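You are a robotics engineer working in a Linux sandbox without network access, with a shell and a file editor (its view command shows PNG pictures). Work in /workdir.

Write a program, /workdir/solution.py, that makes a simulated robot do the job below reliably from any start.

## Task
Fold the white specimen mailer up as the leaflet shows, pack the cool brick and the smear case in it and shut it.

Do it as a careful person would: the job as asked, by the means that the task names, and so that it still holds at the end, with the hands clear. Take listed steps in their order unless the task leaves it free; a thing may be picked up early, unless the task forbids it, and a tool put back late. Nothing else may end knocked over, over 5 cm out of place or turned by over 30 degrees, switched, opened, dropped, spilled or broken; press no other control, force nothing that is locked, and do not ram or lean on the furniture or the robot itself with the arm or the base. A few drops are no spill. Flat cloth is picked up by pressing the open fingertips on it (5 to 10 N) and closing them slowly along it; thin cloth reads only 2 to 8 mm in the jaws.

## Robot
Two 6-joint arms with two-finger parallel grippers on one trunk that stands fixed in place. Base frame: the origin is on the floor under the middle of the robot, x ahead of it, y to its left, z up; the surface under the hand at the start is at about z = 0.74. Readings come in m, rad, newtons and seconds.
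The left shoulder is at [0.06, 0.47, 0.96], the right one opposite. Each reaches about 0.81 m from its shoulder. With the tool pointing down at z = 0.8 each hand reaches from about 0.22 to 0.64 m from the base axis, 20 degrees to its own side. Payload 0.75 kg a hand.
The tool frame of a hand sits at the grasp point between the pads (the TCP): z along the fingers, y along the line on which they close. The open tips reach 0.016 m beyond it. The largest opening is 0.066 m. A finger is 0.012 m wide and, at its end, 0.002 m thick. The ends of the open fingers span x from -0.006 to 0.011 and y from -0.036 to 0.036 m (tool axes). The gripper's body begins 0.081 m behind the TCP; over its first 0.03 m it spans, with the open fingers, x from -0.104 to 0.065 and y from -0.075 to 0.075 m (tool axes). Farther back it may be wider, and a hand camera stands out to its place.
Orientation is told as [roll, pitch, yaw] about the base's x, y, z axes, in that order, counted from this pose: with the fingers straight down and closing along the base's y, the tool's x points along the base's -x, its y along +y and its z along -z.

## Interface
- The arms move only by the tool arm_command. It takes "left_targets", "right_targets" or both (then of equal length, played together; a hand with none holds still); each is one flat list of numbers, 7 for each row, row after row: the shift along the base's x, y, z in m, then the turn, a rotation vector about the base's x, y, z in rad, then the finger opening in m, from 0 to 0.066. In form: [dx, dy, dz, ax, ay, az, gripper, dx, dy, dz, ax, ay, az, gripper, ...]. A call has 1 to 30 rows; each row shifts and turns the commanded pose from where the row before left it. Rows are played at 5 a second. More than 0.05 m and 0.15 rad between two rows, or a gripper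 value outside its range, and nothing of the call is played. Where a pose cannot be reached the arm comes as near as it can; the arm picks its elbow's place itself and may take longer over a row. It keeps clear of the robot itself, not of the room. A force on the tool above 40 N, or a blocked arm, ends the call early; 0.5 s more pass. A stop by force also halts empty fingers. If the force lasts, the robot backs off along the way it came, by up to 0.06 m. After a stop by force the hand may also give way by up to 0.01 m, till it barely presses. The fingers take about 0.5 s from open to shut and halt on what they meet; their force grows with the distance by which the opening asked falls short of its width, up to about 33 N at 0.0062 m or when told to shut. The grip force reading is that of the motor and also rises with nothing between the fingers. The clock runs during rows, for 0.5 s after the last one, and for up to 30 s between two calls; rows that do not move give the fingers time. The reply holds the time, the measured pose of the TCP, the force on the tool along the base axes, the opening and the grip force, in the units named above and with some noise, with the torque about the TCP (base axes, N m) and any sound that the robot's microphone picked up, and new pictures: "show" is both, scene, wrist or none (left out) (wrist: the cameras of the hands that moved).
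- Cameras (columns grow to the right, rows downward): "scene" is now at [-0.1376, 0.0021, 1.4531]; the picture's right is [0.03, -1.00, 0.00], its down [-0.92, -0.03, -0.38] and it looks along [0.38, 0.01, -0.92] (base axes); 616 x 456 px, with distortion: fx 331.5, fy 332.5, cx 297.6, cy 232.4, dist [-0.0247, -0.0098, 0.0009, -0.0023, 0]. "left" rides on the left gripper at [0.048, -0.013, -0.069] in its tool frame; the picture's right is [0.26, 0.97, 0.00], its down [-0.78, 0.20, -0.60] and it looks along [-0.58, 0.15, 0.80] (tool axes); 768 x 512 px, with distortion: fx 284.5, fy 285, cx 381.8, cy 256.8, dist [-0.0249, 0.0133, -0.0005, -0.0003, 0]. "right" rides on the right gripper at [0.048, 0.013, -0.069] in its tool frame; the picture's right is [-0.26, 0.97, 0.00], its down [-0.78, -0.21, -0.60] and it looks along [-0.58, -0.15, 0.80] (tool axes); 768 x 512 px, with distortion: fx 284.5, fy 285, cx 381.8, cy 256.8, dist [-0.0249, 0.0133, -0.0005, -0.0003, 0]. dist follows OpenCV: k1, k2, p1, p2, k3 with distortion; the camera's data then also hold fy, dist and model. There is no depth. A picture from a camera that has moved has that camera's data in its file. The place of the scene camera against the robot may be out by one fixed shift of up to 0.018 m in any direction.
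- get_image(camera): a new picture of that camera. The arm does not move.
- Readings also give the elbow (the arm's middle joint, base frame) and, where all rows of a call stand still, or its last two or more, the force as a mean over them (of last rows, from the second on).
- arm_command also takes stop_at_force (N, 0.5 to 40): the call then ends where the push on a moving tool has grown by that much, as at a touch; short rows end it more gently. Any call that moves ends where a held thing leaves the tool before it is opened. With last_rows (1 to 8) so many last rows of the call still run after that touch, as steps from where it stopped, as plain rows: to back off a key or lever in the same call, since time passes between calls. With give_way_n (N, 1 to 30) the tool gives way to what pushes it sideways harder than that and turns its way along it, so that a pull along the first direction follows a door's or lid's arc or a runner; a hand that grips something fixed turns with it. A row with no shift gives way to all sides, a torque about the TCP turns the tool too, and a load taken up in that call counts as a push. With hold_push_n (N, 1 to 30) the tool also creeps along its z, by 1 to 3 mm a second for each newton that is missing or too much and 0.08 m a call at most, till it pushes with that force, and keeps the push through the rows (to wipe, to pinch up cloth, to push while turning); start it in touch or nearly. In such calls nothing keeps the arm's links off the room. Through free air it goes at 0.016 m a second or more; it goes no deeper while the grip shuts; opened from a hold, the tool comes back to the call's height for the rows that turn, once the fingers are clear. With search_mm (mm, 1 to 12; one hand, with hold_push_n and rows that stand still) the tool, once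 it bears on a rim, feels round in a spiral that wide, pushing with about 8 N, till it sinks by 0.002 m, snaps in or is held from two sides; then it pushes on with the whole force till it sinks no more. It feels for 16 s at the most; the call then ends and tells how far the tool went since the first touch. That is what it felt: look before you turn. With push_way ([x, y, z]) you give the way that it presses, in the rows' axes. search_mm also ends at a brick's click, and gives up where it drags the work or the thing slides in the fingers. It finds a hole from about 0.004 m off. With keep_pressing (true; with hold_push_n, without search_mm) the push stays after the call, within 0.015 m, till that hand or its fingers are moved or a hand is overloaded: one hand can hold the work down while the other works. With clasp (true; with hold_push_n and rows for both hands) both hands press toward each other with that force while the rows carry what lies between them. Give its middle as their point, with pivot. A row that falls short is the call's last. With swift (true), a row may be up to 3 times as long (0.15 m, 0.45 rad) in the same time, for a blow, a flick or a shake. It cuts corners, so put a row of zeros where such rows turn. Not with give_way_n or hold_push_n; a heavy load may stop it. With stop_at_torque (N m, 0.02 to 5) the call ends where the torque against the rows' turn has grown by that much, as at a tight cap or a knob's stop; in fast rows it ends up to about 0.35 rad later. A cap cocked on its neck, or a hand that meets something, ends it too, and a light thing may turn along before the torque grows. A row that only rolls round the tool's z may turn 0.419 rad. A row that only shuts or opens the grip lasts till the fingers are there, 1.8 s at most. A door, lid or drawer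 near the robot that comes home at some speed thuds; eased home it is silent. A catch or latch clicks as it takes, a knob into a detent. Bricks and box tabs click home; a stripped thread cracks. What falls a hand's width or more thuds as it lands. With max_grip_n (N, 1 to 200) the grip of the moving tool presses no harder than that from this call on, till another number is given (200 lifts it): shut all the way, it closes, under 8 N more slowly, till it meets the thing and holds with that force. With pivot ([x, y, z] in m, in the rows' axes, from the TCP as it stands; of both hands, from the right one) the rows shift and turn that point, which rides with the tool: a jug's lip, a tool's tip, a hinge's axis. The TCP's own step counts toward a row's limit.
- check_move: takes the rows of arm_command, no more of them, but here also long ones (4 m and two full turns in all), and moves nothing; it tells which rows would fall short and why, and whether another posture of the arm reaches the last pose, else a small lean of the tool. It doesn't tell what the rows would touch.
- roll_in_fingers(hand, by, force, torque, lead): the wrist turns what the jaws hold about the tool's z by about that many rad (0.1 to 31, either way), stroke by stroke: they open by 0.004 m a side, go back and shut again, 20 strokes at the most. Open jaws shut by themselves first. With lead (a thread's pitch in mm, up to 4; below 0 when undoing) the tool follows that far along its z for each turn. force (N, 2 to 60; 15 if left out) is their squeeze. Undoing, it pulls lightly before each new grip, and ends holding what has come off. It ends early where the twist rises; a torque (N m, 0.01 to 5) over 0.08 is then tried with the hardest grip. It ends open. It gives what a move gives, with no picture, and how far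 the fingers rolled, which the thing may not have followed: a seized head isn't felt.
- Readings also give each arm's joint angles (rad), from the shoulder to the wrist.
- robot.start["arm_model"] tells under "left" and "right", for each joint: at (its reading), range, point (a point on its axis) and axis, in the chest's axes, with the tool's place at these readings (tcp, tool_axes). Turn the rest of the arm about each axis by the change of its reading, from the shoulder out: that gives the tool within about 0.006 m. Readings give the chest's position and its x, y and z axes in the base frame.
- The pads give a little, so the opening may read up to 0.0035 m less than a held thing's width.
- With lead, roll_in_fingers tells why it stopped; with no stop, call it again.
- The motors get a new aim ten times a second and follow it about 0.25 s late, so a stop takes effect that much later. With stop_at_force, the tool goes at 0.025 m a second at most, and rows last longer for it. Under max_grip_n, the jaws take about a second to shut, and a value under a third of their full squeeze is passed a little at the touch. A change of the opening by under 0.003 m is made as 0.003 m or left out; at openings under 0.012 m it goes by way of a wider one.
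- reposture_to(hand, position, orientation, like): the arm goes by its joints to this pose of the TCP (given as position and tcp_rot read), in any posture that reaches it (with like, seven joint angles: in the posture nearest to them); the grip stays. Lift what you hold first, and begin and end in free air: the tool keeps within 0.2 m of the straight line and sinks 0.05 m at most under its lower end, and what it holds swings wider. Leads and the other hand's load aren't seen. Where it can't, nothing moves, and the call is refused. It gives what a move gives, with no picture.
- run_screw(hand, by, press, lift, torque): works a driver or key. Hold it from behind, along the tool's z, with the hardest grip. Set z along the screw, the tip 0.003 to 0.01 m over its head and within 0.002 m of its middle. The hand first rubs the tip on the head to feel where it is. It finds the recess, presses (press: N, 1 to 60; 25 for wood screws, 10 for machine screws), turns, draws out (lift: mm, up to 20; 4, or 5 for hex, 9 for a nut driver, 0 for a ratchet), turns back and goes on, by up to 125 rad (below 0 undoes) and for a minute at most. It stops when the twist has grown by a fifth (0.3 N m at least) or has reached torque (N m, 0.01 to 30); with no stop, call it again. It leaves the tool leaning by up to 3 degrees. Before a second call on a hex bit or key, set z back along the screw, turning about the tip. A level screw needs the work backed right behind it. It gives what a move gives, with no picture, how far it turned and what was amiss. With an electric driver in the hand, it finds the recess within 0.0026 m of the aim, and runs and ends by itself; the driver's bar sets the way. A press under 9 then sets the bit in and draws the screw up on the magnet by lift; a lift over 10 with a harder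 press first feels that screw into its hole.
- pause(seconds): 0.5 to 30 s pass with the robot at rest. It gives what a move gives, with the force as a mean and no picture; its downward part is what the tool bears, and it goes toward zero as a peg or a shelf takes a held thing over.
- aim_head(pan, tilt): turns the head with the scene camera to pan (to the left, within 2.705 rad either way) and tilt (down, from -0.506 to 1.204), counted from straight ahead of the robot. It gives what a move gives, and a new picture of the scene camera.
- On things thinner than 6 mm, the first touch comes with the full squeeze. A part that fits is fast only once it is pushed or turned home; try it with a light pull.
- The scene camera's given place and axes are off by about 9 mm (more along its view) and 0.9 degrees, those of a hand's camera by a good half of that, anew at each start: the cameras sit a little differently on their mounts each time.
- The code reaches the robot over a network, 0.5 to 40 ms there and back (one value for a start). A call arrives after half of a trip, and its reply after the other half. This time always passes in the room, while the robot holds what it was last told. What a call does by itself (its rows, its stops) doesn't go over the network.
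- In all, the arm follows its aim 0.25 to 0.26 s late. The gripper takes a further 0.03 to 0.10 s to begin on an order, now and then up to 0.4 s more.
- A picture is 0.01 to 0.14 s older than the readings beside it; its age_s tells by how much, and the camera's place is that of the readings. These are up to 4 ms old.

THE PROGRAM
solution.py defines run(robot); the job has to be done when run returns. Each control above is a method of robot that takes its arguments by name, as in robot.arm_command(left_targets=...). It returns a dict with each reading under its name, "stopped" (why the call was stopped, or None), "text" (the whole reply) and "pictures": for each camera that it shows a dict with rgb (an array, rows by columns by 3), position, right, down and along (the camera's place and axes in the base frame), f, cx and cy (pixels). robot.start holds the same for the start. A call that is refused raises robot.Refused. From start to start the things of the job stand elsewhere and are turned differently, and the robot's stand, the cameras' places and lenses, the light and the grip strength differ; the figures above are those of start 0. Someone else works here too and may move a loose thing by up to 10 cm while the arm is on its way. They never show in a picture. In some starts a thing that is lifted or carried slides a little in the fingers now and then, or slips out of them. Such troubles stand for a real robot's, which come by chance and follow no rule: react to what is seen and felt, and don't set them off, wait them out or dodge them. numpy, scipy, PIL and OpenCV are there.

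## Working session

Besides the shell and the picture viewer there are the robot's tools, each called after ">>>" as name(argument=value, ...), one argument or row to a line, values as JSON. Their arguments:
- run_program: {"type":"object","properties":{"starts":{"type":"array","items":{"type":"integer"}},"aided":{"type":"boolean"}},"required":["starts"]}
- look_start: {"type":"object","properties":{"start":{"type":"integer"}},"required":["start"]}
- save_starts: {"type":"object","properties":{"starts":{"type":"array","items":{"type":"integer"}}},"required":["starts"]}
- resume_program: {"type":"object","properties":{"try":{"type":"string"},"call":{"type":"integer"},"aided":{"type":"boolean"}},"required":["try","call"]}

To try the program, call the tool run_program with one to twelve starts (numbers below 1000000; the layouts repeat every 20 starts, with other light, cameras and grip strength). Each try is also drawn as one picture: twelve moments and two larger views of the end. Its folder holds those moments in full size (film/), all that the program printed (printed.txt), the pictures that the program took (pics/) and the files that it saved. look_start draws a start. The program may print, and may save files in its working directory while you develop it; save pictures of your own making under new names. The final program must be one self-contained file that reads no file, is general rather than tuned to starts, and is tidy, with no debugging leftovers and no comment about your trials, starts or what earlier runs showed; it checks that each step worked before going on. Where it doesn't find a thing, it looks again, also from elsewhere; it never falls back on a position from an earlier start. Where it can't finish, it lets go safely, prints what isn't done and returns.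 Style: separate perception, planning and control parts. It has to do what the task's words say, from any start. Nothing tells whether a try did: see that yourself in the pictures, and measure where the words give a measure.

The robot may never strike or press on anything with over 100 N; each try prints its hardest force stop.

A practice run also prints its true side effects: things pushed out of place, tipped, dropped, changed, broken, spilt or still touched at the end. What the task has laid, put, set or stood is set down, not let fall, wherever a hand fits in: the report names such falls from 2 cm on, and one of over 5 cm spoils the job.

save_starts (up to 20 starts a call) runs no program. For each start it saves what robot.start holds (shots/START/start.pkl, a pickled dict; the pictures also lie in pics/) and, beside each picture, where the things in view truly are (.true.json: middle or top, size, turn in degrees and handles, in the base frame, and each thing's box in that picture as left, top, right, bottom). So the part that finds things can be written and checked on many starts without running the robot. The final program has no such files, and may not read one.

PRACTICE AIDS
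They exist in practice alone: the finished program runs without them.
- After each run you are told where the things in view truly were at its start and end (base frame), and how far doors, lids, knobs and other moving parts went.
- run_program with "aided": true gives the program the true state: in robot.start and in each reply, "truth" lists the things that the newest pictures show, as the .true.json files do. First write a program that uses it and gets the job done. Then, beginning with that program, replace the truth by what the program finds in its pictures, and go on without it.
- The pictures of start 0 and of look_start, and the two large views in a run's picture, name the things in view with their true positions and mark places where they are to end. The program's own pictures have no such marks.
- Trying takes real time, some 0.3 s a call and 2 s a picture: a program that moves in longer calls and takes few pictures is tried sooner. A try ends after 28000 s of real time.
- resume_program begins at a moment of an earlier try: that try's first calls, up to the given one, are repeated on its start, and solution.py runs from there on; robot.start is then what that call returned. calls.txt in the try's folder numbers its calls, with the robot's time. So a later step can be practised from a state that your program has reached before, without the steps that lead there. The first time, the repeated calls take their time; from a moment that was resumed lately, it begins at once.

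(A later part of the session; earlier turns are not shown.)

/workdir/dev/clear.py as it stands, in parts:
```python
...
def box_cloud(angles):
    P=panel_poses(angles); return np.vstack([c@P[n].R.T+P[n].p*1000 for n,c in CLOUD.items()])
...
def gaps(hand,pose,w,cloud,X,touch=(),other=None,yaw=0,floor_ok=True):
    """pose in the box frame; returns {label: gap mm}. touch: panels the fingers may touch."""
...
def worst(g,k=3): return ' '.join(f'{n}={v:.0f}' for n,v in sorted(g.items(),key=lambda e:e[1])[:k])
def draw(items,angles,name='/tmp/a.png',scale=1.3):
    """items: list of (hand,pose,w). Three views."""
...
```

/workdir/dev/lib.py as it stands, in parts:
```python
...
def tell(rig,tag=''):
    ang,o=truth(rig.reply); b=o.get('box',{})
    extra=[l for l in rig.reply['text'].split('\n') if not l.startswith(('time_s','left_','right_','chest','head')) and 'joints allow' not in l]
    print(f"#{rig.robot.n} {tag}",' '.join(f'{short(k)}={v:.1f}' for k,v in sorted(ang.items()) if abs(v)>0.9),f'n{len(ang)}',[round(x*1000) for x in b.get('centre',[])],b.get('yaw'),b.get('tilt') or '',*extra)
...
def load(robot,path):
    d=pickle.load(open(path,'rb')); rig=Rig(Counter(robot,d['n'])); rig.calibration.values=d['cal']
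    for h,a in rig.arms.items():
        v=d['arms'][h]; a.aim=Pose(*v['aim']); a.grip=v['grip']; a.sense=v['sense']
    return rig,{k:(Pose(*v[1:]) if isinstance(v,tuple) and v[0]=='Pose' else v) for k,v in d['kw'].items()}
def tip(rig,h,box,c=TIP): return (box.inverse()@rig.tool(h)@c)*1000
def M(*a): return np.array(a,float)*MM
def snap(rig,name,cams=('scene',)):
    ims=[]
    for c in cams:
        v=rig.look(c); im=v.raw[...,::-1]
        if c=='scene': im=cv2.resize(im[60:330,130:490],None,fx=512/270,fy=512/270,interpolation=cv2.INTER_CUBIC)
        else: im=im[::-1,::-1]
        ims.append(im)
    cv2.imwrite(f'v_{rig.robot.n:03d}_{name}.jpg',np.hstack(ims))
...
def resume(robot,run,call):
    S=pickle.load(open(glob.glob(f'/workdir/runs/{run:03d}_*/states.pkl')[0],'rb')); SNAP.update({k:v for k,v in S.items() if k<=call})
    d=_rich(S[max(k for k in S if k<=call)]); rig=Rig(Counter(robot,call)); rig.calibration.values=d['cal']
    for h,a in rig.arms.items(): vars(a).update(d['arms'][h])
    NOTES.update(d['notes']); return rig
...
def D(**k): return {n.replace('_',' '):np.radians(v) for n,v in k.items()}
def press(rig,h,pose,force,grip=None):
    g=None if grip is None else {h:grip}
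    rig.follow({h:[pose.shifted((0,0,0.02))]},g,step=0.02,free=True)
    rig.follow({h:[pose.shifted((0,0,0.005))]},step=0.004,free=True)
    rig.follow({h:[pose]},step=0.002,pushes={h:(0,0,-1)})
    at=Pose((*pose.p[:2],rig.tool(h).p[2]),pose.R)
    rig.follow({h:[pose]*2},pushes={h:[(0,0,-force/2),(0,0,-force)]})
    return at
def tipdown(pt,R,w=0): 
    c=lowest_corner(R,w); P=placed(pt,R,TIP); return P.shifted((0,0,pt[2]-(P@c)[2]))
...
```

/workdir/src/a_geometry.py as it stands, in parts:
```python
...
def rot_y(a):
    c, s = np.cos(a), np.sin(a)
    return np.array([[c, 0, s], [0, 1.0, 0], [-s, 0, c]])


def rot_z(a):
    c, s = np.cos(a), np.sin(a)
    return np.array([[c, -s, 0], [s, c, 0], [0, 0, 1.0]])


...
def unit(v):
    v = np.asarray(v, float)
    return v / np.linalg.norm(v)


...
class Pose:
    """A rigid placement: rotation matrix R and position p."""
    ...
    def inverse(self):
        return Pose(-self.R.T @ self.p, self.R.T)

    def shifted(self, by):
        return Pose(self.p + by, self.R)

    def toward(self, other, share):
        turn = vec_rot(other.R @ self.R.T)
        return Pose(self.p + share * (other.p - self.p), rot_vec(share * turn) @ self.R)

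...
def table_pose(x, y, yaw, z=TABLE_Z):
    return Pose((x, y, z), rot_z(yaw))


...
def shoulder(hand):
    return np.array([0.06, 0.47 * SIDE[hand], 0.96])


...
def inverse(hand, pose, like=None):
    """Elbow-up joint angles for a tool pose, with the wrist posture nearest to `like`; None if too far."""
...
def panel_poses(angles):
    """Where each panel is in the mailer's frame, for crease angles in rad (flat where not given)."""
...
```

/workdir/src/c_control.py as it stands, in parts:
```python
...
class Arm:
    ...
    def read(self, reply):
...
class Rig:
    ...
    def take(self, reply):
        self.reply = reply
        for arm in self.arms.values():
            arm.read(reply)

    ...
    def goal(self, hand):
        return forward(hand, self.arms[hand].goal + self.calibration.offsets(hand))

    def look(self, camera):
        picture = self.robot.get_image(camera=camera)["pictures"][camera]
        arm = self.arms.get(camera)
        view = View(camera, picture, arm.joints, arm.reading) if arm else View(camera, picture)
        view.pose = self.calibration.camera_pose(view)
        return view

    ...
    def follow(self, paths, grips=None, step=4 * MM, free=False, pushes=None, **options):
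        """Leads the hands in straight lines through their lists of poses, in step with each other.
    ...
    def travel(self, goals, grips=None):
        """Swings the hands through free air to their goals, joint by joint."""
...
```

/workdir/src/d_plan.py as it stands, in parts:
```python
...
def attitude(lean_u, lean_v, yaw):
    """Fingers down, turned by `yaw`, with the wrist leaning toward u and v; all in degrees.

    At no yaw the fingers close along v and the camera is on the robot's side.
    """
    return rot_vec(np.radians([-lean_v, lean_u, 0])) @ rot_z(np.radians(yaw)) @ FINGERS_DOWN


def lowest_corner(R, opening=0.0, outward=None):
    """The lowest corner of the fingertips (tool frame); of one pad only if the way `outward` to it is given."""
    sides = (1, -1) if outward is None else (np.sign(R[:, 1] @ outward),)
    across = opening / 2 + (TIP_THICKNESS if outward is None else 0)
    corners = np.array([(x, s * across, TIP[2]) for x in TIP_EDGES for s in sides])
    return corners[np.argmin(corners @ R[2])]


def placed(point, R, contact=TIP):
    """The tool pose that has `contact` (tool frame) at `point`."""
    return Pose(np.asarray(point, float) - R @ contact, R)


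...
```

```bash
cd /workdir; cat > solution.py <<'EOF'
exec(open('/workdir/dev/lib.py').read())
def run(robot):
    rig,kw=load(robot,'/workdir/runs/006_start12/s0.pkl'); B=kw['blank']; NOTES['B']=lambda:B
    def st(t,h,c=TIP): tell(rig,f"{t} {tip(rig,h,B,c)} {rig.arms[h].force}")
    H=tipdown(M(0,15,2.8),attitude(-14,22,90))
    R0=attitude(8,-22,70); C=lowest_corner(R0,OPEN,(1,0,0))
    c0=M(211,-108,0); n=np.array([np.cos(.34),-np.sin(.34),0])
    def R(out,th=0,lid=0):
        P=panel_poses(D(back=th,lid=lid))['lid']
        return B@placed(P@(c0+n*out*MM),rot_y(-np.radians(0.2*(th+lid)))@R0,C)
    rig.travel({'left':(B@H).shifted((0,0,0.06)),'right':R(6).shifted((0,0,0.06))},{'left':0,'right':OPEN})
    rig.look('scene')
    press(rig,'left',B@H,14); st('hold','left')
    press(rig,'right',R(6),3); st('down','right',C)
    P=5
    def push(th,lid,P=P): 
        c=panel_poses(D(back=th,lid=lid))['lid']@c0; d=M(56.5,-10,0)-c
        return B.R@unit(d)*P
    rig.follow({'right':[R(0)]*2},step=0.002,pushes={'right':push(0,0)+(0,0,-3)}); st('in','right',C)
    rig.follow({'right':[R(0)]*2},step=0.002,pushes={'right':push(0,0)}); st('in','right',C)
    for th in (3,6,10,15,20,30,40,50,60,70,80):
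        lid=min(0.7*th,15)
        rig.follow({'right':[R(0,th,lid)]},step=0.005,pushes={'right':push(th,lid)}); st(th,'right',C)
        if th in (20,60): snap(rig,'up',('scene','right'))
    rig.take(robot.pause(seconds=10)); rig.robot.n+=1
    rig.follow({'right':[R(0,50,5),R(10,40,0),R(25,35,0)]},step=0.005); st('off','right',C); snap(rig,'off',('scene','right'))
EOF
```

```text
(no output)
```

>>> resume_program(
  try="runs/006_start12",
  call=49,
  aided=true,
)

```text
start 12: the program ran to its end; ended at 130 s after 32 calls; force stops 0; side effects: post box is still touched; picture: runs/030_start12/film.png
truly, at the start (base frame, m): white specimen mailer middle [0.336, 0.004, 0.741], turned -88.0 degrees; cool brick middle [0.305, 0.377, 0.748], turned -115.0 degrees; white specimen mailer inside top [0.34, 0.004, 0.743], turned -88.0 degrees; smear case middle [0.434, -0.285, 0.748], turned 118.0 degrees; white specimen mailer left inner wall middle [0.328, 0.195, 0.741], turned to 0.0 degrees (shut 90.0, open 0.0); white specimen mailer left wall top middle [0.329, 0.164, 0.741], turned to 0.0 degrees (shut 90.0, open 0.0); white specimen mailer left outer wall middle [0.331, 0.131, 0.741], turned to -0.0 degrees (shut 90.0, open 0.0); white specimen mailer left back ear middle [0.415, 0.127, 0.741], turned to 0.0 degrees (shut 90.0, open 0.0); white specimen mailer left front ear middle [0.247, 0.12, 0.741], turned to -0.0 degrees (shut 90.0, open 0.0); white specimen mailer left lid wing middle [0.502, 0.119, 0.741], turned to 0.0 degrees (shut 90.0, open 0.0); white specimen mailer right front ear middle [0.257, -0.119, 0.741], turned to -0.0 degrees (shut 90.0, open 0.0); white specimen mailer back wall middle [0.421, 0.007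, 0.741], turned to -0.0 degrees (shut 90.0, open 0.0); white specimen mailer right outer wall middle [0.341, -0.123, 0.741], turned to -0.0 degrees (shut 90.0, open 0.0); white specimen mailer front wall middle [0.251, 0.0, 0.741], turned to 0.0 degrees (shut 90.0, open 0.0); white specimen mailer right wall top middle [0.342, -0.156, 0.741], turned to 0.0 degrees (shut 90.0, open 0.0); white specimen mailer right inner wall middle [0.344, -0.188, 0.741], turned to 0.0 degrees (shut 90.0, open 0.0)
truly, at the end (base frame, m): white specimen mailer middle [0.334, 0.005, 0.741], turned -88.0 degrees; cool brick middle [0.305, 0.377, 0.748], turned -115.0 degrees; white specimen mailer inside top [0.338, 0.005, 0.743], turned -88.0 degrees; smear case middle [0.434, -0.285, 0.748], turned 118.0 degrees; white specimen mailer front wall middle [0.249, 0.002, 0.742], turned to 0.0 degrees (shut 90.0, open 0.0); white specimen mailer back wall middle [0.42, 0.008, 0.741], turned to -0.0 degrees (shut 90.0, open 0.0); white specimen mailer left outer wall middle [0.33, 0.133, 0.742], turned to 0.0 degrees (shut 90.0, open 0.0); white specimen mailer right lid wing middle [0.509, -0.097, 0.742], turned to 0.6 degrees (shut 90.0, open 0.0); white specimen mailer left front ear middle [0.246, 0.122, 0.742], turned to 0.0 degrees (shut 90.0, open 0.0); white specimen mailer left back ear middle [0.414, 0.128, 0.742], turned to 0.0 degrees (shut 90.0, open 0.0); white specimen mailer left wall top middle [0.329, 0.165, 0.742], turned to -0.0 degrees (shut 90.0, open 0.0); white specimen mailer right outer wall middle [0.339, -0.122, 0.742], turned to 0.0 degrees (shut 90.0, open 0.0); white specimen mailer right back ear middle [0.423, -0.111, 0.742], turned to 0.0 degrees (shut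 90.0, open 0.0); white specimen mailer lid middle [0.504, 0.011, 0.742], turned to 0.3 degrees (shut 90.0, open 0.0); white specimen mailer right front ear middle [0.255, -0.118, 0.742], turned to 0.0 degrees (shut 90.0, open 0.0); white specimen mailer left inner wall middle [0.327, 0.197, 0.742], turned to -0.0 degrees (shut 90.0, open 0.0)
truly, parts that move: white specimen mailer left inner wall turns from 90 (shut) to 0 (open) degrees: 0 at the start, 0 to 0 on the way, -0 at the end; white specimen mailer left wall top turns from 90 (shut) to 0 (open) degrees: 0 at the start, 0 to 0 on the way, -0 at the end; white specimen mailer left outer wall turns from 90 (shut) to 0 (open) degrees: -0 at the start, -0 to -0 on the way, 0 at the end; white specimen mailer left back ear turns from 90 (shut) to 0 (open) degrees: 0 at the start, 0 to 0 on the way, 0 at the end; white specimen mailer left front ear turns from 90 (shut) to 0 (open) degrees: -0 at the start, -0 to -0 on the way, 0 at the end; white specimen mailer left lid wing turns from 90 (shut) to 0 (open) degrees: 0 at the start, 0 to 0 on the way, 0 at the end; white specimen mailer right front ear turns from 90 (shut) to 0 (open) degrees: -0 at the start, -0 to -0 on the way, 0 at the end; white specimen mailer back wall turns from 90 (shut) to 0 (open) degrees: -0 at the start, -0 to 12.6 on the way, -0 at the end
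#55 hold [ 0.46 16.41  5.53] [ 2.6 -3.6 15.9]  n12 [335, 5, 741] -88.0 
#59 down [ 217.84 -110.13    1.  ] [-5.4 -3.2  9.3]  n12 [335, 5, 741] -88.0 
#60 in [ 209.82 -106.6     1.25] [ 9.2 -0.4  0.2]  n12 [335, 5, 741] -88.0 
#61 in [ 209.78 -106.67    3.92] [ 2.  -5.7  0. ]  n12 [335, 5, 741] -88.0 
#62 3 [ 209.57 -106.73   11.43] [13.4  3.  -3.8] back=2.5 lid=1.7 RW=1.1 n12 [335, 5, 741] -88.0 
#63 6 [ 208.21 -106.74   21.76] [13.   3.2 -2.4] back=5.0 lid=3.9 RW=2.1 n12 [335, 5, 741] -88.0 
#64 10 [ 205.17 -106.83   37.93] [13.4  3.5 -1.3] back=8.7 lid=7.5 RW=3.8 n12 [335, 5, 741] -88.0 
#65 15 [ 199.64 -107.12   52.75] [11.4  1.5 -2.1] back=12.6 lid=10.0 RW=5.7 n12 [335, 5, 741] -88.0 
#66 20 [171.06 -86.1   69.31] [ 6.6  5.4 -0.9]  n12 [335, 5, 741] -88.0 
#69 30 [157.14 -90.12  90.98] [ 6.6  4.  -1.5]  n12 [334, 5, 741] -88.0 
#70 40 [140.68 -92.16 110.16] [ 6.   4.1 -1.7]  n12 [334, 5, 741] -88.0 
#71 50 [121.53 -96.04 125.16] [ 4.6  4.5 -1.1]  n12 [334, 5, 741] -88.0 
#72 60 [100.46 -98.17 136.05] [ 4.6  3.3 -1.4]  n12 [334, 5, 741] -88.0 
#75 70 [  77.52 -102.05  144.64] [ 5.   3.5 -1.3]  n12 [334, 5, 741] -88.0 
#76 80 [  52.63 -103.87  148.24] [ 3.3  3.7 -1.7]  n12 [334, 5, 741] -88.0 
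#79 off [ 205.03 -117.25  102.83] [-5.2 -4.9  0.6]  n12 [334, 5, 741] -88.0
```

```bash
cd /workdir; cat > solution.py <<'EOF'
exec(open('/workdir/dev/lib.py').read())
def run(robot):
    rig=resume(robot,30,59); B=NOTES['B']
    def st(t,h,c=TIP): tell(rig,f"{t} {tip(rig,h,B,c)} {rig.arms[h].force}")
    H=tipdown(M(0,15,2.8),attitude(-14,22,90))
    R0=attitude(8,-22,70); C=lowest_corner(R0,OPEN,(1,0,0))
    c0=M(211,-108,0); n=np.array([np.cos(.34),-np.sin(.34),0])
    def R(out,th=0,lid=0):
        P=panel_poses(D(back=th,lid=lid))['lid']
        return B@placed(P@(c0+n*out*MM),rot_y(-np.radians(0.0*(th+lid)))@R0,C)
    rig.look('scene')
    P=10
    def push(th,lid,P=P): 
        c=panel_poses(D(back=th,lid=lid))['lid']@c0; d=M(56.5,-40,0)-c
        return B.R@unit(d)*P
    rig.follow({'right':[R(0)]*2,'left':[B@H]},step=0.002,pushes={'right':push(0,0)+(0,0,-3),'left':-0.4*push(0,0)+(0,0,-14)}); st('in','right',C)
    for th in (3,6,10,15,20,25,30,40,50,60,70,80):
        lid=min(0.8*th,10+0.2*th)
        rig.follow({'right':[R(0,th,lid)]},step=0.005,pushes={'right':push(th,lid)}); st(th,'right',C)
        if th in (15,60): snap(rig,'up',('scene','right'))
    rig.take(rig.robot.pause(seconds=10))
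    rig.follow({'right':[R(0,50,5),R(10,40,0),R(25,35,0)]},step=0.005); st('off','right',C); snap(rig,'off',('scene','right'))
EOF
```

```text
(no output)
```

>>> resume_program(
  try="runs/030_start12",
  call=59,
  aided=true,
)

```text
start 12: the program ran to its end; ended at 131 s after 23 calls; force stops 0; side effects: post box is still touched; picture: runs/031_start12/film.png
truly, at the start (base frame, m): white specimen mailer middle [0.336, 0.004, 0.741], turned -88.0 degrees; cool brick middle [0.305, 0.377, 0.748], turned -115.0 degrees; white specimen mailer inside top [0.34, 0.004, 0.743], turned -88.0 degrees; smear case middle [0.434, -0.285, 0.748], turned 118.0 degrees; white specimen mailer left inner wall middle [0.328, 0.195, 0.741], turned to 0.0 degrees (shut 90.0, open 0.0); white specimen mailer left wall top middle [0.329, 0.164, 0.741], turned to 0.0 degrees (shut 90.0, open 0.0); white specimen mailer left outer wall middle [0.331, 0.131, 0.741], turned to -0.0 degrees (shut 90.0, open 0.0); white specimen mailer left back ear middle [0.415, 0.127, 0.741], turned to 0.0 degrees (shut 90.0, open 0.0); white specimen mailer left front ear middle [0.247, 0.12, 0.741], turned to -0.0 degrees (shut 90.0, open 0.0); white specimen mailer left lid wing middle [0.502, 0.119, 0.741], turned to 0.0 degrees (shut 90.0, open 0.0); white specimen mailer right front ear middle [0.257, -0.119, 0.741], turned to -0.0 degrees (shut 90.0, open 0.0); white specimen mailer back wall middle [0.421, 0.007, 0.741], turned to -0.0 degrees (shut 90.0, open 0.0); white specimen mailer right outer wall middle [0.341, -0.123, 0.741], turned to -0.0 degrees (shut 90.0, open 0.0); white specimen mailer front wall middle [0.251, 0.0, 0.741], turned to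 0.0 degrees (shut 90.0, open 0.0); white specimen mailer right wall top middle [0.342, -0.156, 0.741], turned to 0.0 degrees (shut 90.0, open 0.0); white specimen mailer right inner wall middle [0.344, -0.188, 0.741], turned to 0.0 degrees (shut 90.0, open 0.0)
truly, at the end (base frame, m): white specimen mailer middle [0.333, 0.005, 0.741], turned -89.0 degrees; cool brick middle [0.305, 0.377, 0.748], turned -115.0 degrees; white specimen mailer inside top [0.337, 0.005, 0.743], turned -89.0 degrees; smear case middle [0.434, -0.285, 0.748], turned 118.0 degrees; white specimen mailer front wall middle [0.247, 0.003, 0.742], turned to 0.5 degrees (shut 90.0, open 0.0); white specimen mailer back wall middle [0.418, 0.008, 0.741], turned to -0.0 degrees (shut 90.0, open 0.0); white specimen mailer left outer wall middle [0.329, 0.133, 0.742], turned to 0.1 degrees (shut 90.0, open 0.0); white specimen mailer right lid wing middle [0.505, -0.098, 0.75], turned to -0.4 degrees (shut 90.0, open 0.0); white specimen mailer left front ear middle [0.245, 0.123, 0.742], turned to 0.0 degrees (shut 90.0, open 0.0); white specimen mailer left back ear middle [0.414, 0.127, 0.742], turned to 0.1 degrees (shut 90.0, open 0.0); white specimen mailer left wall top middle [0.329, 0.165, 0.742], turned to -0.0 degrees (shut 90.0, open 0.0); white specimen mailer right outer wall middle [0.336, -0.122, 0.742], turned to 0.0 degrees (shut 90.0, open 0.0); white specimen mailer lid middle [0.501, 0.01, 0.75], turned to 9.0 degrees (shut 90.0, open 0.0); white specimen mailer right back ear middle [0.42, -0.112, 0.742], turned to 0.0 degrees (shut 90.0, open 0.0); white specimen mailer tuck flap middle [0.581, 0.012, 0.763], turned to -0.0 degrees (shut 90.0, open 0.0); white specimen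 mailer right front ear middle [0.252, -0.117, 0.742], turned to 0.0 degrees (shut 90.0, open 0.0)
truly, parts that move: white specimen mailer left inner wall turns from 90 (shut) to 0 (open) degrees: 0 at the start, 0 to 0 on the way, -0 at the end; white specimen mailer left wall top turns from 90 (shut) to 0 (open) degrees: 0 at the start, 0 to 0 on the way, -0 at the end; white specimen mailer left outer wall turns from 90 (shut) to 0 (open) degrees: -0 at the start, -0 to 0.1 on the way, 0.1 at the end; white specimen mailer left back ear turns from 90 (shut) to 0 (open) degrees: 0 at the start, 0 to 0.1 on the way, 0.1 at the end; white specimen mailer left front ear turns from 90 (shut) to 0 (open) degrees: -0 at the start, -0 to -0 on the way, 0 at the end; white specimen mailer left lid wing turns from 90 (shut) to 0 (open) degrees: 0 at the start, 0 to 0 on the way, 0 at the end; white specimen mailer right front ear turns from 90 (shut) to 0 (open) degrees: -0 at the start, -0 to -0 on the way, 0 at the end; white specimen mailer back wall turns from 90 (shut) to 0 (open) degrees: -0 at the start, -0 to 14 on the way, -0 at the end
#61 in [ 208.8  -106.47    1.31] [20.1 -0.5 -0.6]  n12 [334, 5, 741] -88.0 
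#62 3 [ 204.99 -108.06    9.54] [16.6 -1.6 -2.4] back=2.0 lid=1.5 RW=1.8 n12 [332, 6, 741] -89.0 
#63 6 [ 203.93 -108.31   20.99] [12.2 -2.2 -0.7] back=4.3 lid=4.4 RW=3.0 n12 [332, 6, 741] -89.0 
#64 10 [ 199.89 -107.89   39.64] [17.6 -0.3 -0.5] back=8.0 lid=9.3 RW=5.7 n12 [332, 6, 741] -89.0 
#65 15 [ 193.61 -107.88   57.33] [16.7  0.2  0.1] back=12.0 lid=13.6 RW=8.2 n12 [332, 6, 741] -89.0 
#68 20 [ 186.64 -107.74   70.37] [14.5 -0.7  0. ] back=14.0 lid=18.8 RW=10.6 n12 [332, 6, 741] -89.0 
#69 25 [ 176.44 -107.54   81.86] [11.9 -1.5  1.6] back=12.5 lid=30.2 RW=10.7 n12 [332, 6, 741] -89.0 
#70 30 [134.04 -68.17  88.63] [ 5.8  5.7 -1.9] lid=9.0 n12 [332, 6, 741] -89.0 
#71 40 [121.89 -83.1  106.3 ] [ 6.5  4.9 -1.6] lid=9.0 n12 [332, 6, 741] -89.0 
#72 50 [103.   -87.79 121.22] [ 5.2  4.8 -0.9] lid=9.0 n12 [332, 5, 741] -89.0 
#73 60 [ 81.07 -95.23 133.11] [ 5.7  4.3 -0.8] lid=9.0 n12 [332, 5, 741] -89.0 
#76 70 [  58.05 -100.25  139.56] [ 4.9  4.1 -1.4] lid=9.0 n12 [332, 5, 741] -89.0 
#77 80 [  35.11 -104.77  140.77] [ 4.1  3.4 -0.8] lid=9.0 n12 [332, 5, 741] -89.0 
#80 off [ 204.29 -118.39  102.19] [-7.8 -4.1 -0.5] lid=9.0 n12 [333, 5, 741] -89.0
```

```bash
cd /workdir; cat > /tmp/t.py <<'EOF'
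exec(open('/workdir/dev/lib.py').read()); exec(open('/workdir/dev/clear.py').read())
H=tipdown(M(0,15,2.8),attitude(-16,24,90)); H2=tipdown(M(-15,150,2.8),attitude(0,30,90),66)
X=0.33; W=0.026
for th in (0,10,20,40,60,80,90,50,70,90,110,130,150,160):
    if th==50: H=H2
    lid=9+min(0.5*th,9); A=D(back=th,lid=lid); P=panel_poses(A)['lid']; c=P@M(211,-108,0)
    phi=th+lid
    R0=attitude(np.interp(phi,(10,60,100,170),(15,22,20,20)),np.interp(phi,(10,60,100,170),(-33,-30,-30,-25)),np.interp(phi,(10,90),(70,90)))
    C=lowest_corner(R0,W,(1,0,0)); C=np.array([3.5*MM,C[1],C[2]])
    s=np.interp(phi,(60,75),(1,0))
    a=placed(c,R0,C-M(0,0,13)); b=placed(P@M(197,-104,0),R0,C)
    R=b.toward(a,s); cl=box_cloud(A)
    print(th,worst(gaps('left',H,66*(H is H2),cl,X,('base','left outer'),('right',R,26)),3),'|',worst(gaps('right',R,26,cl,X,()),4), (a.p-b.p)*1000)
draw([('left',H,66),('right',R,26)],A)
EOF
python /tmp/t.py
```

```text
0 sing=5 body/platform=19 joints=25 | f-/RW=-1 f+/RW=0 joints=2 reach=14 [10.65  3.   -8.29]
10 sing=5 body/platform=19 joints=25 | f-/RW=-1 f+/RW=6 joints=9 reach=15 [ 9.19  2.82 -4.77]
20 sing=5 body/platform=19 joints=25 | f-/RW=-1 f+/RW=11 joints=17 reach=21 [ 7.03  2.63 -1.82]
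40 sing=5 body/platform=19 joints=25 | f-/RW=-0 f+/RW=19 joints=32 reach=38 [2.83 2.37 1.51]
60 sing=5 body/platform=19 joints=25 | f-/RW=0 f+/tuck=19 body/tuck=46 joints=51 [-1.56  2.35  3.27]
80 sing=5 body/lid=10 body/platform=19 | f-/RW=1 f+/lid=13 body/tuck=55 cam/RW=59 [-6.21  2.37  3.36]
90 body/lid=-8 sing=5 body/platform=19 | f-/RW=1 f+/lid=12 cam/RW=60 body/tuck=61 [-8.58  2.26  2.74]
50 f+/LT=1 f-/LT=1 sing=27 | f-/RW=-0 f+/tuck=22 joints=42 body/tuck=45 [0.68 2.34 2.59]
70 f+/LT=1 f-/LT=1 sing=27 | f-/RW=1 f+/lid=16 body/tuck=50 lump/tuck=56 [-3.88  2.36  3.53]
90 f+/LT=1 f-/LT=1 cam/LW=16 | f-/RW=1 f+/lid=12 cam/RW=60 body/tuck=61 [-8.58  2.26  2.74]
110 cam/LW=-1 f+/LT=1 f-/LT=1 | f-/RW=1 f+/RW=9 cam/RW=61 body/tuck=77 [-12.89   1.98   0.31]
130 f+/LT=1 f-/LT=1 cam/LW=19 | f-/RW=1 f+/RW=7 f+/platform=43 cam/platform=61 [-16.16   1.7   -3.45]
150 f-/LBE=-1 f+/LT=1 sing=27 | f-/RW=1 f+/RW=7 f+/platform=19 body/platform=36 [-18.     1.41  -8.1 ]
160 f-/LBE=-2 f+/LT=1 sing=27 | f-/RW=1 f+/RW=9 f+/platform=13 body/platform=18 [-18.3    1.38 -10.53]
```

```bash
cd /workdir; cat > solution.py <<'EOF'
exec(open('/workdir/dev/lib.py').read())
def run(robot):
    rig=resume(robot,31,80); rig.look('scene'); B=NOTES['B']
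    B=Pose(B.p+(-0.003,0.001,0),rot_z(-0.012)@B.R); NOTES['B']=B
    def st(t,h,c=TIP): tell(rig,f"{t} {tip(rig,h,B,c)} {rig.arms[h].force}")
    W=0.026
    def R(th,out=0,lid=None):
        lid=9+min(0.4*th,8) if lid is None else lid; P=panel_poses(D(back=th,lid=lid))['lid']; c=P@(M(211,-108,0)+out*M(.94,-.33,0)); phi=th+lid
        R0=attitude(np.interp(phi,(10,60,100,170),(15,22,20,20)),np.interp(phi,(10,60,100,170),(-33,-30,-30,-25)),np.interp(phi,(10,90),(70,90)))
        C=lowest_corner(R0,W,(1,0,0)); C=np.array([3.5*MM,C[1],C[2]])
        a=placed(c,R0,C-M(0,0,13)); b=placed(P@M(197,-104,0),R0,C)
        T=b.toward(a,np.interp(phi,(50,70),(1,0)))
        low=(T@lowest_corner(R0,W))[2]
        return B@T.shifted((0,0,max(0,0.001-low)))
    def push(th): return B.R@rot_y(-np.radians(th+8))@np.array([-np.interp(th,(0,30,50),(3,2.5,0)),0,0])
    rig.follow({'right':[R(0,12).shifted((0,0,0.02))]},{'right':W},step=0.015,free=True)
    rig.follow({'right':[R(0,12)]},step=0.004,free=True); st('ready','right')
    for th in (0,10,20,30,45,60,75):
        rig.follow({'right':[R(th)]},step=0.005,pushes={'right':push(th)}); st(th,'right')
    snap(rig,'up',('scene','right'))
    rig.follow({'right':[R(t) for t in (60,45,35)]},step=0.008); st('back','right')
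    H2=B@tipdown(M(0,180,2.8),attitude(0,25,90),OPEN)
    rig.follow({'left':[rig.goal('left').shifted((0,0,0.03))]},step=0.01,free=True)
    rig.follow({'left':[H2.shifted((0,0,0.04))]},{'left':OPEN},step=0.02,free=True)
    press(rig,'left',H2,16); st('hold','left')
    for th in (50,70,90,110,130,145,155):
        rig.follow({'right':[R(th-10),R(th)]},step=0.008); st(th,'right')
    snap(rig,'over',('scene','right'))
    rig.take(rig.robot.pause(seconds=12)); st('held','right')
    rig.follow({'right':[R(t) for t in (140,120,100,80,70,60)]},step=0.01); st('off','right'); snap(rig,'off',('scene','right'))
EOF
```

```text
(no output)
```

>>> resume_program(
  try="runs/031_start12",
  call=80,
  aided=true,
)

```text
start 12: the program crashed; ended at 131 s after 1 calls; force stops 0; side effects: post box is still touched; picture: runs/032_start12/film.png
truly, at the start (base frame, m): white specimen mailer middle [0.336, 0.004, 0.741], turned -88.0 degrees; cool brick middle [0.305, 0.377, 0.748], turned -115.0 degrees; white specimen mailer inside top [0.34, 0.004, 0.743], turned -88.0 degrees; smear case middle [0.434, -0.285, 0.748], turned 118.0 degrees; white specimen mailer left inner wall middle [0.328, 0.195, 0.741], turned to 0.0 degrees (shut 90.0, open 0.0); white specimen mailer left wall top middle [0.329, 0.164, 0.741], turned to 0.0 degrees (shut 90.0, open 0.0); white specimen mailer left outer wall middle [0.331, 0.131, 0.741], turned to -0.0 degrees (shut 90.0, open 0.0); white specimen mailer left back ear middle [0.415, 0.127, 0.741], turned to 0.0 degrees (shut 90.0, open 0.0); white specimen mailer left front ear middle [0.247, 0.12, 0.741], turned to -0.0 degrees (shut 90.0, open 0.0); white specimen mailer left lid wing middle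 [0.502, 0.119, 0.741], turned to 0.0 degrees (shut 90.0, open 0.0); white specimen mailer right front ear middle [0.257, -0.119, 0.741], turned to -0.0 degrees (shut 90.0, open 0.0); white specimen mailer back wall middle [0.421, 0.007, 0.741], turned to -0.0 degrees (shut 90.0, open 0.0); white specimen mailer right outer wall middle [0.341, -0.123, 0.741], turned to -0.0 degrees (shut 90.0, open 0.0); white specimen mailer front wall middle [0.251, 0.0, 0.741], turned to 0.0 degrees (shut 90.0, open 0.0); white specimen mailer right wall top middle [0.342, -0.156, 0.741], turned to 0.0 degrees (shut 90.0, open 0.0); white specimen mailer right inner wall middle [0.344, -0.188, 0.741], turned to 0.0 degrees (shut 90.0, open 0.0)
truly, at the end (base frame, m): white specimen mailer middle [0.333, 0.005, 0.741], turned -89.0 degrees; cool brick middle [0.305, 0.377, 0.748], turned -115.0 degrees; white specimen mailer inside top [0.337, 0.005, 0.743], turned -89.0 degrees; smear case middle [0.434, -0.285, 0.748], turned 118.0 degrees; white specimen mailer front wall middle [0.247, 0.003, 0.742], turned to 0.5 degrees (shut 90.0, open 0.0); white specimen mailer back wall middle [0.418, 0.008, 0.741], turned to -0.0 degrees (shut 90.0, open 0.0); white specimen mailer left outer wall middle [0.329, 0.133, 0.742], turned to 0.1 degrees (shut 90.0, open 0.0); white specimen mailer right lid wing middle [0.505, -0.098, 0.75], turned to -0.4 degrees (shut 90.0, open 0.0); white specimen mailer left front ear middle [0.245, 0.123, 0.742], turned to 0.0 degrees (shut 90.0, open 0.0); white specimen mailer left back ear middle [0.414, 0.127, 0.742], turned to 0.1 degrees (shut 90.0, open 0.0); white specimen mailer left wall top middle [0.329, 0.165, 0.742], turned to -0.0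 degrees (shut 90.0, open 0.0); white specimen mailer right outer wall middle [0.336, -0.122, 0.742], turned to 0.0 degrees (shut 90.0, open 0.0); white specimen mailer lid middle [0.501, 0.01, 0.75], turned to 9.0 degrees (shut 90.0, open 0.0); white specimen mailer right back ear middle [0.42, -0.112, 0.742], turned to 0.0 degrees (shut 90.0, open 0.0); white specimen mailer tuck flap middle [0.581, 0.012, 0.763], turned to -0.0 degrees (shut 90.0, open 0.0); white specimen mailer right front ear middle [0.252, -0.117, 0.742], turned to 0.0 degrees (shut 90.0, open 0.0)
truly, parts that move: white specimen mailer left inner wall turns from 90 (shut) to 0 (open) degrees: 0 at the start, 0 to 0 on the way, -0 at the end; white specimen mailer left wall top turns from 90 (shut) to 0 (open) degrees: 0 at the start, 0 to 0 on the way, -0 at the end; white specimen mailer left outer wall turns from 90 (shut) to 0 (open) degrees: -0 at the start, -0 to 0.1 on the way, 0.1 at the end; white specimen mailer left back ear turns from 90 (shut) to 0 (open) degrees: 0 at the start, 0 to 0.1 on the way, 0.1 at the end; white specimen mailer left front ear turns from 90 (shut) to 0 (open) degrees: -0 at the start, -0 to -0 on the way, 0 at the end; white specimen mailer left lid wing turns from 90 (shut) to 0 (open) degrees: 0 at the start, 0 to 0 on the way, 0 at the end; white specimen mailer right front ear turns from 90 (shut) to 0 (open) degrees: -0 at the start, -0 to -0 on the way, 0 at the end; white specimen mailer back wall turns from 90 (shut) to 0 (open) degrees: -0 at the start, -0 to 14 on the way, -0 at the end
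Traceback (most recent call last):
  File "solution.py", line 16, in run
    rig.follow({'right':[R(0,12).shifted((0,0,0.02))]},{'right':W},step=0.015,free=True)
    ~~~~~~~~~~^^^^^^^^^^^^^^^^^^^^^^^^^^^^^^^^^^^^^^^^^^^^^^^^^^^^^^^^^^^^^^^^^^^^^^^^^^
  File "/workdir/src/c_control.py", line 186, in follow
    return self.play({hand: self.solve_path(hand, [row[0] for row in rows]) for hand, rows in dense.items()},
                            ~~~~~~~~~~~~~~~^^^^^^^^^^^^^^^^^^^^^^^^^^^^^^^^
  File "/workdir/src/c_control.py", line 112, in solve_path
    raise Unfinished(f"the {hand} hand cannot reach {np.round(pose.p, 3)}")
<run_path>.Unfinished: the right hand cannot reach [ 0.55 -0.1   0.8 ]
```

```bash
cd /workdir; cat > /tmp/t.py <<'EOF'
exec(open('/workdir/dev/lib.py').read())
for X in (0.333,0.31):
  for lu,lv in ((8,-22),(15,-33),(12,-33),(10,-38),(15,-42),(8,-30)):
    R0=attitude(lu,lv,70); C=lowest_corner(R0,0.026,(1,0,0))
    T=table_pose(X,0.005,0)@placed(M(222,-112,1),R0,C); q=inverse('right',T); print(X,lu,lv,q, np.linalg.norm(T@np.array([0,0,-.2])-shoulder('right')).round(3), np.degrees(np.arcsin(R0[2,1])).round())
EOF
python /tmp/t.py
```

```text
0.333 8 -22 [ 0.52  1.2   0.6   0.42  1.3  -0.81] 0.594 15.0
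0.333 15 -33 [ 0.44  1.28  0.5   0.64  1.39 -0.91] 0.599 24.0
0.333 12 -33 [ 0.45  1.2   0.67  0.64  1.27 -0.96] 0.589 22.0
0.333 10 -38 [ 0.43  1.13  0.83  0.75  1.16 -1.09] 0.576 21.0
0.333 15 -42 [ 0.4   1.22  0.69  0.82  1.29 -1.08] 0.587 27.0
0.333 8 -30 [ 0.48  1.13  0.78  0.58  1.17 -0.96] 0.58 17.0
0.31 8 -22 [ 0.54  1.08  0.85  0.44  1.17 -0.85] 0.574 15.0
0.31 15 -33 [ 0.46  1.14  0.8   0.67  1.26 -0.99] 0.578 24.0
0.31 12 -33 [ 0.47  1.08  0.9   0.67  1.17 -1.03] 0.568 22.0
0.31 10 -38 [ 0.45  1.04  1.02  0.78  1.08 -1.16] 0.555 21.0
0.31 15 -42 [ 0.42  1.11  0.92  0.85  1.2  -1.17] 0.566 27.0
0.31 8 -30 [ 0.5   1.03  0.98  0.61  1.08 -1.01] 0.56 17.0
```

```bash
cd /workdir; sed -i 's/(15,22,20,20)),np.interp(phi,(10,60,100,170),(-33,-30,-30,-25))/(10,20,20,20)),np.interp(phi,(10,60,100,170),(-38,-32,-30,-25))/; s/rig.follow({.right.:\[R(0,12).shifted((0,0,0.02))\]},{.right.:W},step=0.015,free=True)/rig.travel({"right":R(0,12).shifted((0,0,0.03))},{"right":W})/' solution.py; grep -n travel solution.py
```

```text
16:    rig.travel({"right":R(0,12).shifted((0,0,0.03))},{"right":W})
```

>>> resume_program(
  try="runs/031_start12",
  call=80,
  aided=true,
)

```text
start 12: the program ran to its end; ended at 191 s after 32 calls; force stops 0; side effects: post box right dust is still touched; post box left inner is still touched; picture: runs/033_start12/film.png
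truly, at the start (base frame, m): white specimen mailer middle [0.336, 0.004, 0.741], turned -88.0 degrees; cool brick middle [0.305, 0.377, 0.748], turned -115.0 degrees; white specimen mailer inside top [0.34, 0.004, 0.743], turned -88.0 degrees; smear case middle [0.434, -0.285, 0.748], turned 118.0 degrees; white specimen mailer left inner wall middle [0.328, 0.195, 0.741], turned to 0.0 degrees (shut 90.0, open 0.0); white specimen mailer left wall top middle [0.329, 0.164, 0.741], turned to 0.0 degrees (shut 90.0, open 0.0); white specimen mailer left outer wall middle [0.331, 0.131, 0.741], turned to -0.0 degrees (shut 90.0, open 0.0); white specimen mailer left back ear middle [0.415, 0.127, 0.741], turned to 0.0 degrees (shut 90.0, open 0.0); white specimen mailer left front ear middle [0.247, 0.12, 0.741], turned to -0.0 degrees (shut 90.0, open 0.0); white specimen mailer left lid wing middle [0.502, 0.119, 0.741], turned to 0.0 degrees (shut 90.0, open 0.0); white specimen mailer right front ear middle [0.257, -0.119, 0.741], turned to -0.0 degrees (shut 90.0, open 0.0); white specimen mailer back wall middle [0.421, 0.007, 0.741], turned to -0.0 degrees (shut 90.0, open 0.0); white specimen mailer right outer wall middle [0.341, -0.123, 0.741], turned to -0.0 degrees (shut 90.0, open 0.0); white specimen mailer front wall middle [0.251, 0.0, 0.741], turned to 0.0 degrees (shut 90.0, open 0.0); white specimen mailer right wall top middle [0.342, -0.156, 0.741], turned to 0.0 degrees (shut 90.0, open 0.0); white specimen mailer right inner wall middle [0.344, -0.188, 0.741], turned to 0.0 degrees (shut 90.0, open 0.0)
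truly, at the end (base frame, m): white specimen mailer middle [0.326, 0.01, 0.742], turned -91.0 degrees; cool brick middle [0.305, 0.377, 0.748], turned -115.0 degrees; white specimen mailer inside top [0.33, 0.01, 0.743], turned -91.0 degrees; smear case middle [0.434, -0.285, 0.748], turned 118.0 degrees; white specimen mailer left inner wall middle [0.329, 0.202, 0.741], turned to 0.4 degrees (shut 90.0, open 0.0); white specimen mailer left wall top middle [0.328, 0.17, 0.741], turned to -0.3 degrees (shut 90.0, open 0.0); white specimen mailer right lid wing middle [0.414, -0.099, 0.849], turned to 0.5 degrees (shut 90.0, open 0.0); white specimen mailer left outer wall middle [0.328, 0.138, 0.742], turned to -0.0 degrees (shut 90.0, open 0.0); white specimen mailer left back ear middle [0.397, 0.129, 0.766], turned to -1.3 degrees (shut 90.0, open 0.0); white specimen mailer left front ear middle [0.244, 0.131, 0.742], turned to 0.0 degrees (shut 90.0, open 0.0); white specimen mailer tuck flap middle [0.426, 0.009, 0.928], turned to -0.0 degrees (shut 90.0, open 0.0); white specimen mailer lid middle [0.415, 0.009, 0.848], turned to 18.0 degrees (shut 90.0, open 0.0); white specimen mailer right back ear middle [0.394, -0.11, 0.766], turned to -1.3 degrees (shut 90.0, open 0.0); white specimen mailer left lid wing middle [0.417, 0.117, 0.849], turned to -0.0 degrees (shut 90.0, open 0.0); white specimen mailer back wall middle [0.395, 0.009, 0.768], turned to 64.1 degrees (shut 90.0, open 0.0); white specimen mailer right outer wall middle [0.325, -0.117, 0.742], turned to 0.0 degrees (shut 90.0, open 0.0)
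truly, parts that move: white specimen mailer left inner wall turns from 90 (shut) to 0 (open) degrees: 0 at the start, 0 to 0.4 on the way, 0.4 at the end; white specimen mailer left wall top turns from 90 (shut) to 0 (open) degrees: 0 at the start, -0.3 to 0 on the way, -0.3 at the end; white specimen mailer left outer wall turns from 90 (shut) to 0 (open) degrees: -0 at the start, -0.1 to 0.1 on the way, -0 at the end; white specimen mailer left back ear turns from 90 (shut) to 0 (open) degrees: 0 at the start, -7.1 to 0.1 on the way, -1.3 at the end; white specimen mailer left front ear turns from 90 (shut) to 0 (open) degrees: -0 at the start, -0 to -0 on the way, 0 at the end; white specimen mailer left lid wing turns from 90 (shut) to 0 (open) degrees: 0 at the start, 0 to 0 on the way, -0 at the end; white specimen mailer right front ear turns from 90 (shut) to 0 (open) degrees: -0 at the start, -0 to -0 on the way, 0 at the end; white specimen mailer back wall turns from 90 (shut) to 0 (open) degrees: -0 at the start, -0 to 64.2 on the way, 64.1 at the end
#83 ready [208.73 -97.83  13.62] [-7.3 -4.6  2.5] lid=8.4 n12 [333, 5, 741] -89.0 
#84 0 [196.67 -97.17  14.6 ] [12.   4.1 -0.7] lid=10.7 n12 [333, 5, 741] -89.0 
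#85 10 [185.77 -99.23  41.6 ] [ 4.  -0.2 -3.8] back=4.3 lid=21.6 RW=1.3 n12 [333, 5, 741] -89.0 
#86 20 [ 168.28 -101.83   68.69] [ 3.5  0.9 -2. ] back=10.1 lid=31.7 RW=2.8 n12 [333, 5, 741] -89.0 
#87 30 [ 154.14 -102.8    88.8 ] [ 8.5  3.8 -4.1] back=18.8 lid=32.6 RW=3.1 n12 [333, 5, 741] -89.0 
#88 45 [ 124.23 -104.22  117.51] [ 9.1  5.6 -2.6] back=34.3 lid=33.6 RW=3.8 n12 [333, 5, 741] -89.0 
#89 60 [  93.75 -106.97  135.62] [ 7.8  4.  -1.8] back=49.3 lid=32.6 RW=4.4 n12 [333, 5, 741] -89.0 
#90 75 [  60.3  -107.21  144.24] [ 4.9  2.  -2.7] back=64.2 lid=31.4 RW=5.2 n12 [333, 5, 741] -89.0 
#93 back [ 148.64 -100.84  105.02] [-6.7 -2.4  0.3] back=34.4 lid=17.6 RW=2.0 n12 [333, 5, 741] -89.0 
#99 hold [  0.99 179.79   5.23] [ 5.3 -6.6 19. ] back=31.7 lid=16.4 RW=1.6 n12 [327, 10, 742] -91.0 
#100 50 [ 116.22 -104.46  126.65] [ 7.8  3.7 -1.5] back=44.3 lid=19.8 RW=1.6 n12 [326, 10, 742] -91.0 
#101 70 [  71.18 -104.86  144.55] [ 6.7  4.4 -1.8] back=59.8 lid=25.2 RW=2.1 n12 [326, 10, 742] -91.0 
#102 90 [  22.21 -104.65  145.66] [ 6.5  4.4 -0.3] lid=29.4 RW=5.9 n12 [326, 10, 742] -91.0 
#103 110 [ -23.83 -104.58  130.26] [ 5.6  3.9 -0.9] lid=29.4 RW=6.1 n12 [326, 10, 742] -91.0 
#104 130 [ -61.29 -102.81   98.46] [ 1.1 -0.8  3.7] lid=29.3 RW=6.3 n12 [326, 10, 742] -91.0 
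#105 145 [ -81.83 -103.11   68.12] [1.  1.9 3.8] lid=29.2 RW=6.9 n12 [326, 10, 742] -91.0 
#106 155 [ -87.37 -103.54   45.33] [1.8 0.8 3.2] LBE=-4.0 RBE=-4.0 RW=12.0 n12 [326, 10, 742] -91.0 
#109 held [ -88.41 -103.96   44.4 ] [1.9 0.5 3.2] LBE=-7.1 RBE=-7.1 RW=11.0 n12 [326, 10, 742] -91.0 
#110 off [  90.49 -104.22  135.67] [-4.2 -4.   0.7] back=64.1 LBE=-1.3 lid=18.1 RBE=-1.3 n12 [326, 10, 742] -91.0
```

```bash
cd /workdir; python dev/sheet.py 2>&1 | tail -2; cat dev/sheet.py
```

```text
/workdir/runs/033_start12 3
import sys,glob,cv2,numpy as np,os
run=sys.argv[1] if len(sys.argv)>1 and sys.argv[1]!='-' else sorted(glob.glob('/workdir/runs/*'),key=os.path.getmtime)[-1]
fs=sorted(glob.glob(run+'/v_*.jpg'),key=lambda f:int(os.path.basename(f).split('_')[1]))
if len(sys.argv)>2: a,b=map(int,sys.argv[2].split(':')); fs=fs[a:b]
ims=[]
for f in fs:
    im=cv2.imread(f); cv2.putText(im,os.path.basename(f)[2:-4],(5,30),0,1,(0,255,255),2); ims.append(im)
W=max(i.shape[1] for i in ims); ims=[cv2.copyMakeBorder(i,0,0,0,W-i.shape[1],0) for i in ims]
best=max(range(1,7),key=lambda c:min(1700/(c*W),1300/(512*-(-len(ims)//c))))
while len(ims)%best: ims.append(ims[0]*0)
S=np.vstack([np.hstack(ims[i:i+best]) for i in range(0,len(ims),best)]); k=min(1,1700/S.shape[1],1300/S.shape[0])
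cv2.imwrite('/tmp/a.png',cv2.resize(S,None,fx=k,fy=k,interpolation=cv2.INTER_AREA)); print(run,len(fs))
```

View /tmp/a.png

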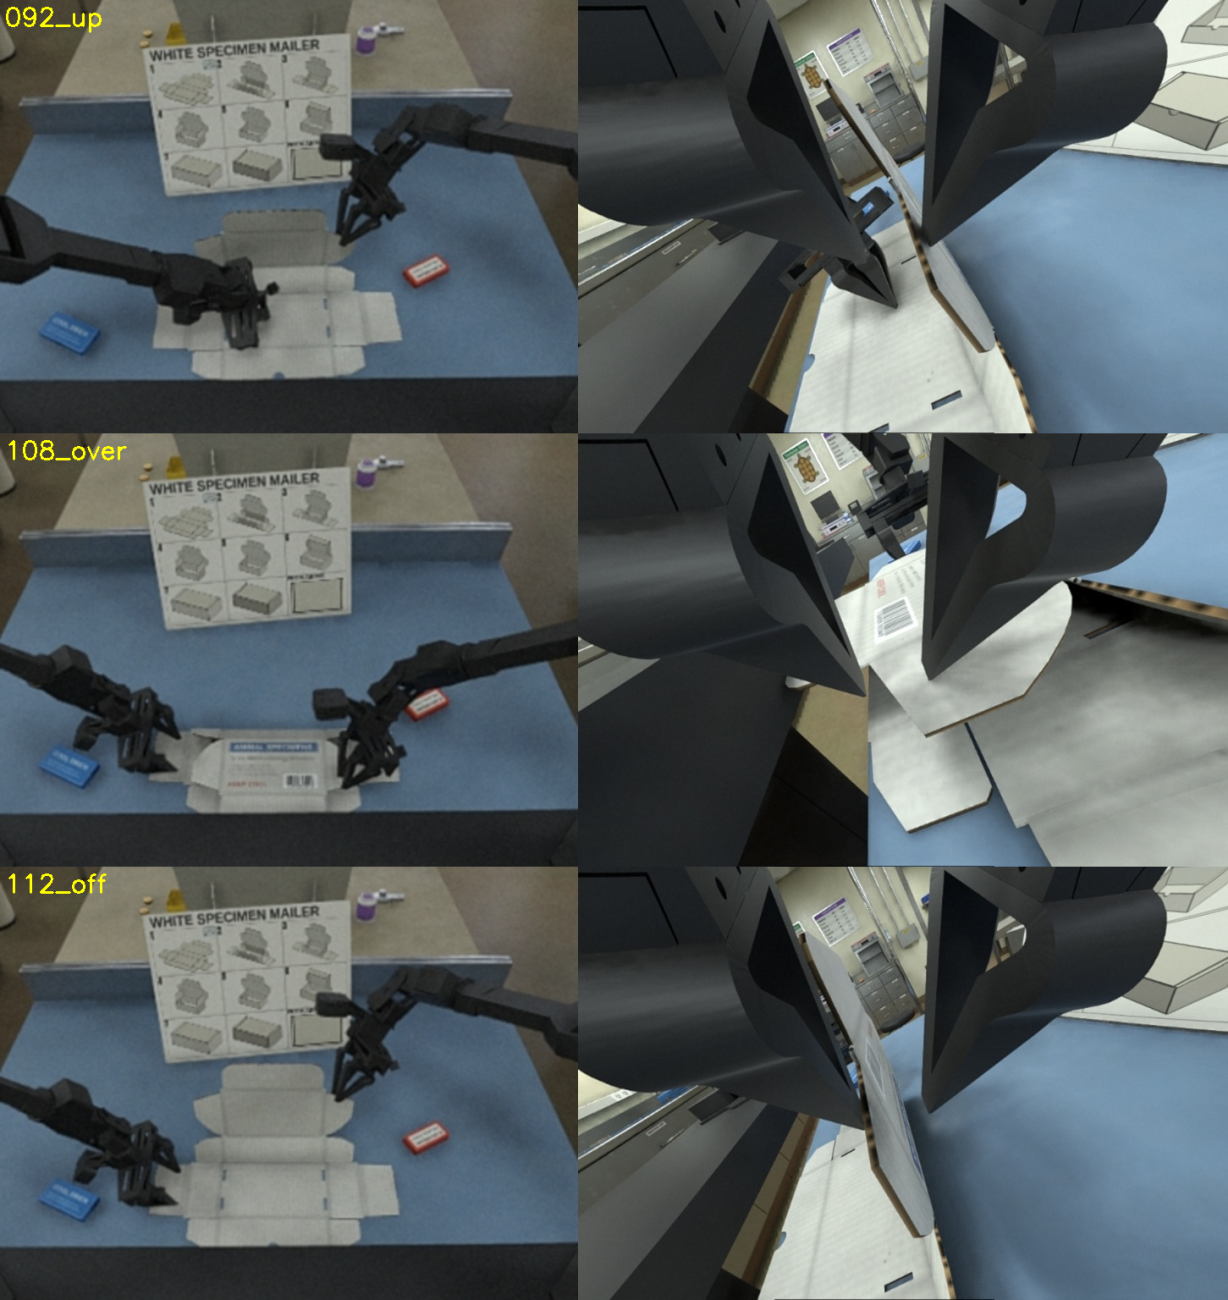

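```bash
cd /workdir; cat > solution.py <<'EOF'
exec(open('/workdir/dev/lib.py').read())
def run(robot):
    rig=resume(robot,33,112); B=NOTES['B']
    def st(t,h,c=TIP): tell(rig,f"{t} {tip(rig,h,B,c)} {rig.arms[h].force}")
    T=rig.goal('right')
    rig.follow({'right':[T.shifted((-0.045,0,0.01))]},step=0.006); st('x','right')
    rig.follow({'right':[T.shifted((-0.045,-0.03,0.06))]},step=0.01,free=True); st('x','right')
    rig.look('scene'); st('free','right')
    rig.take(rig.robot.pause(seconds=10)); rig.look('scene'); st('free','right')
    print([ (t['name'][21:],t.get('now')) for t in rig.reply['truth']])
EOF
```

```text
(no output)
```

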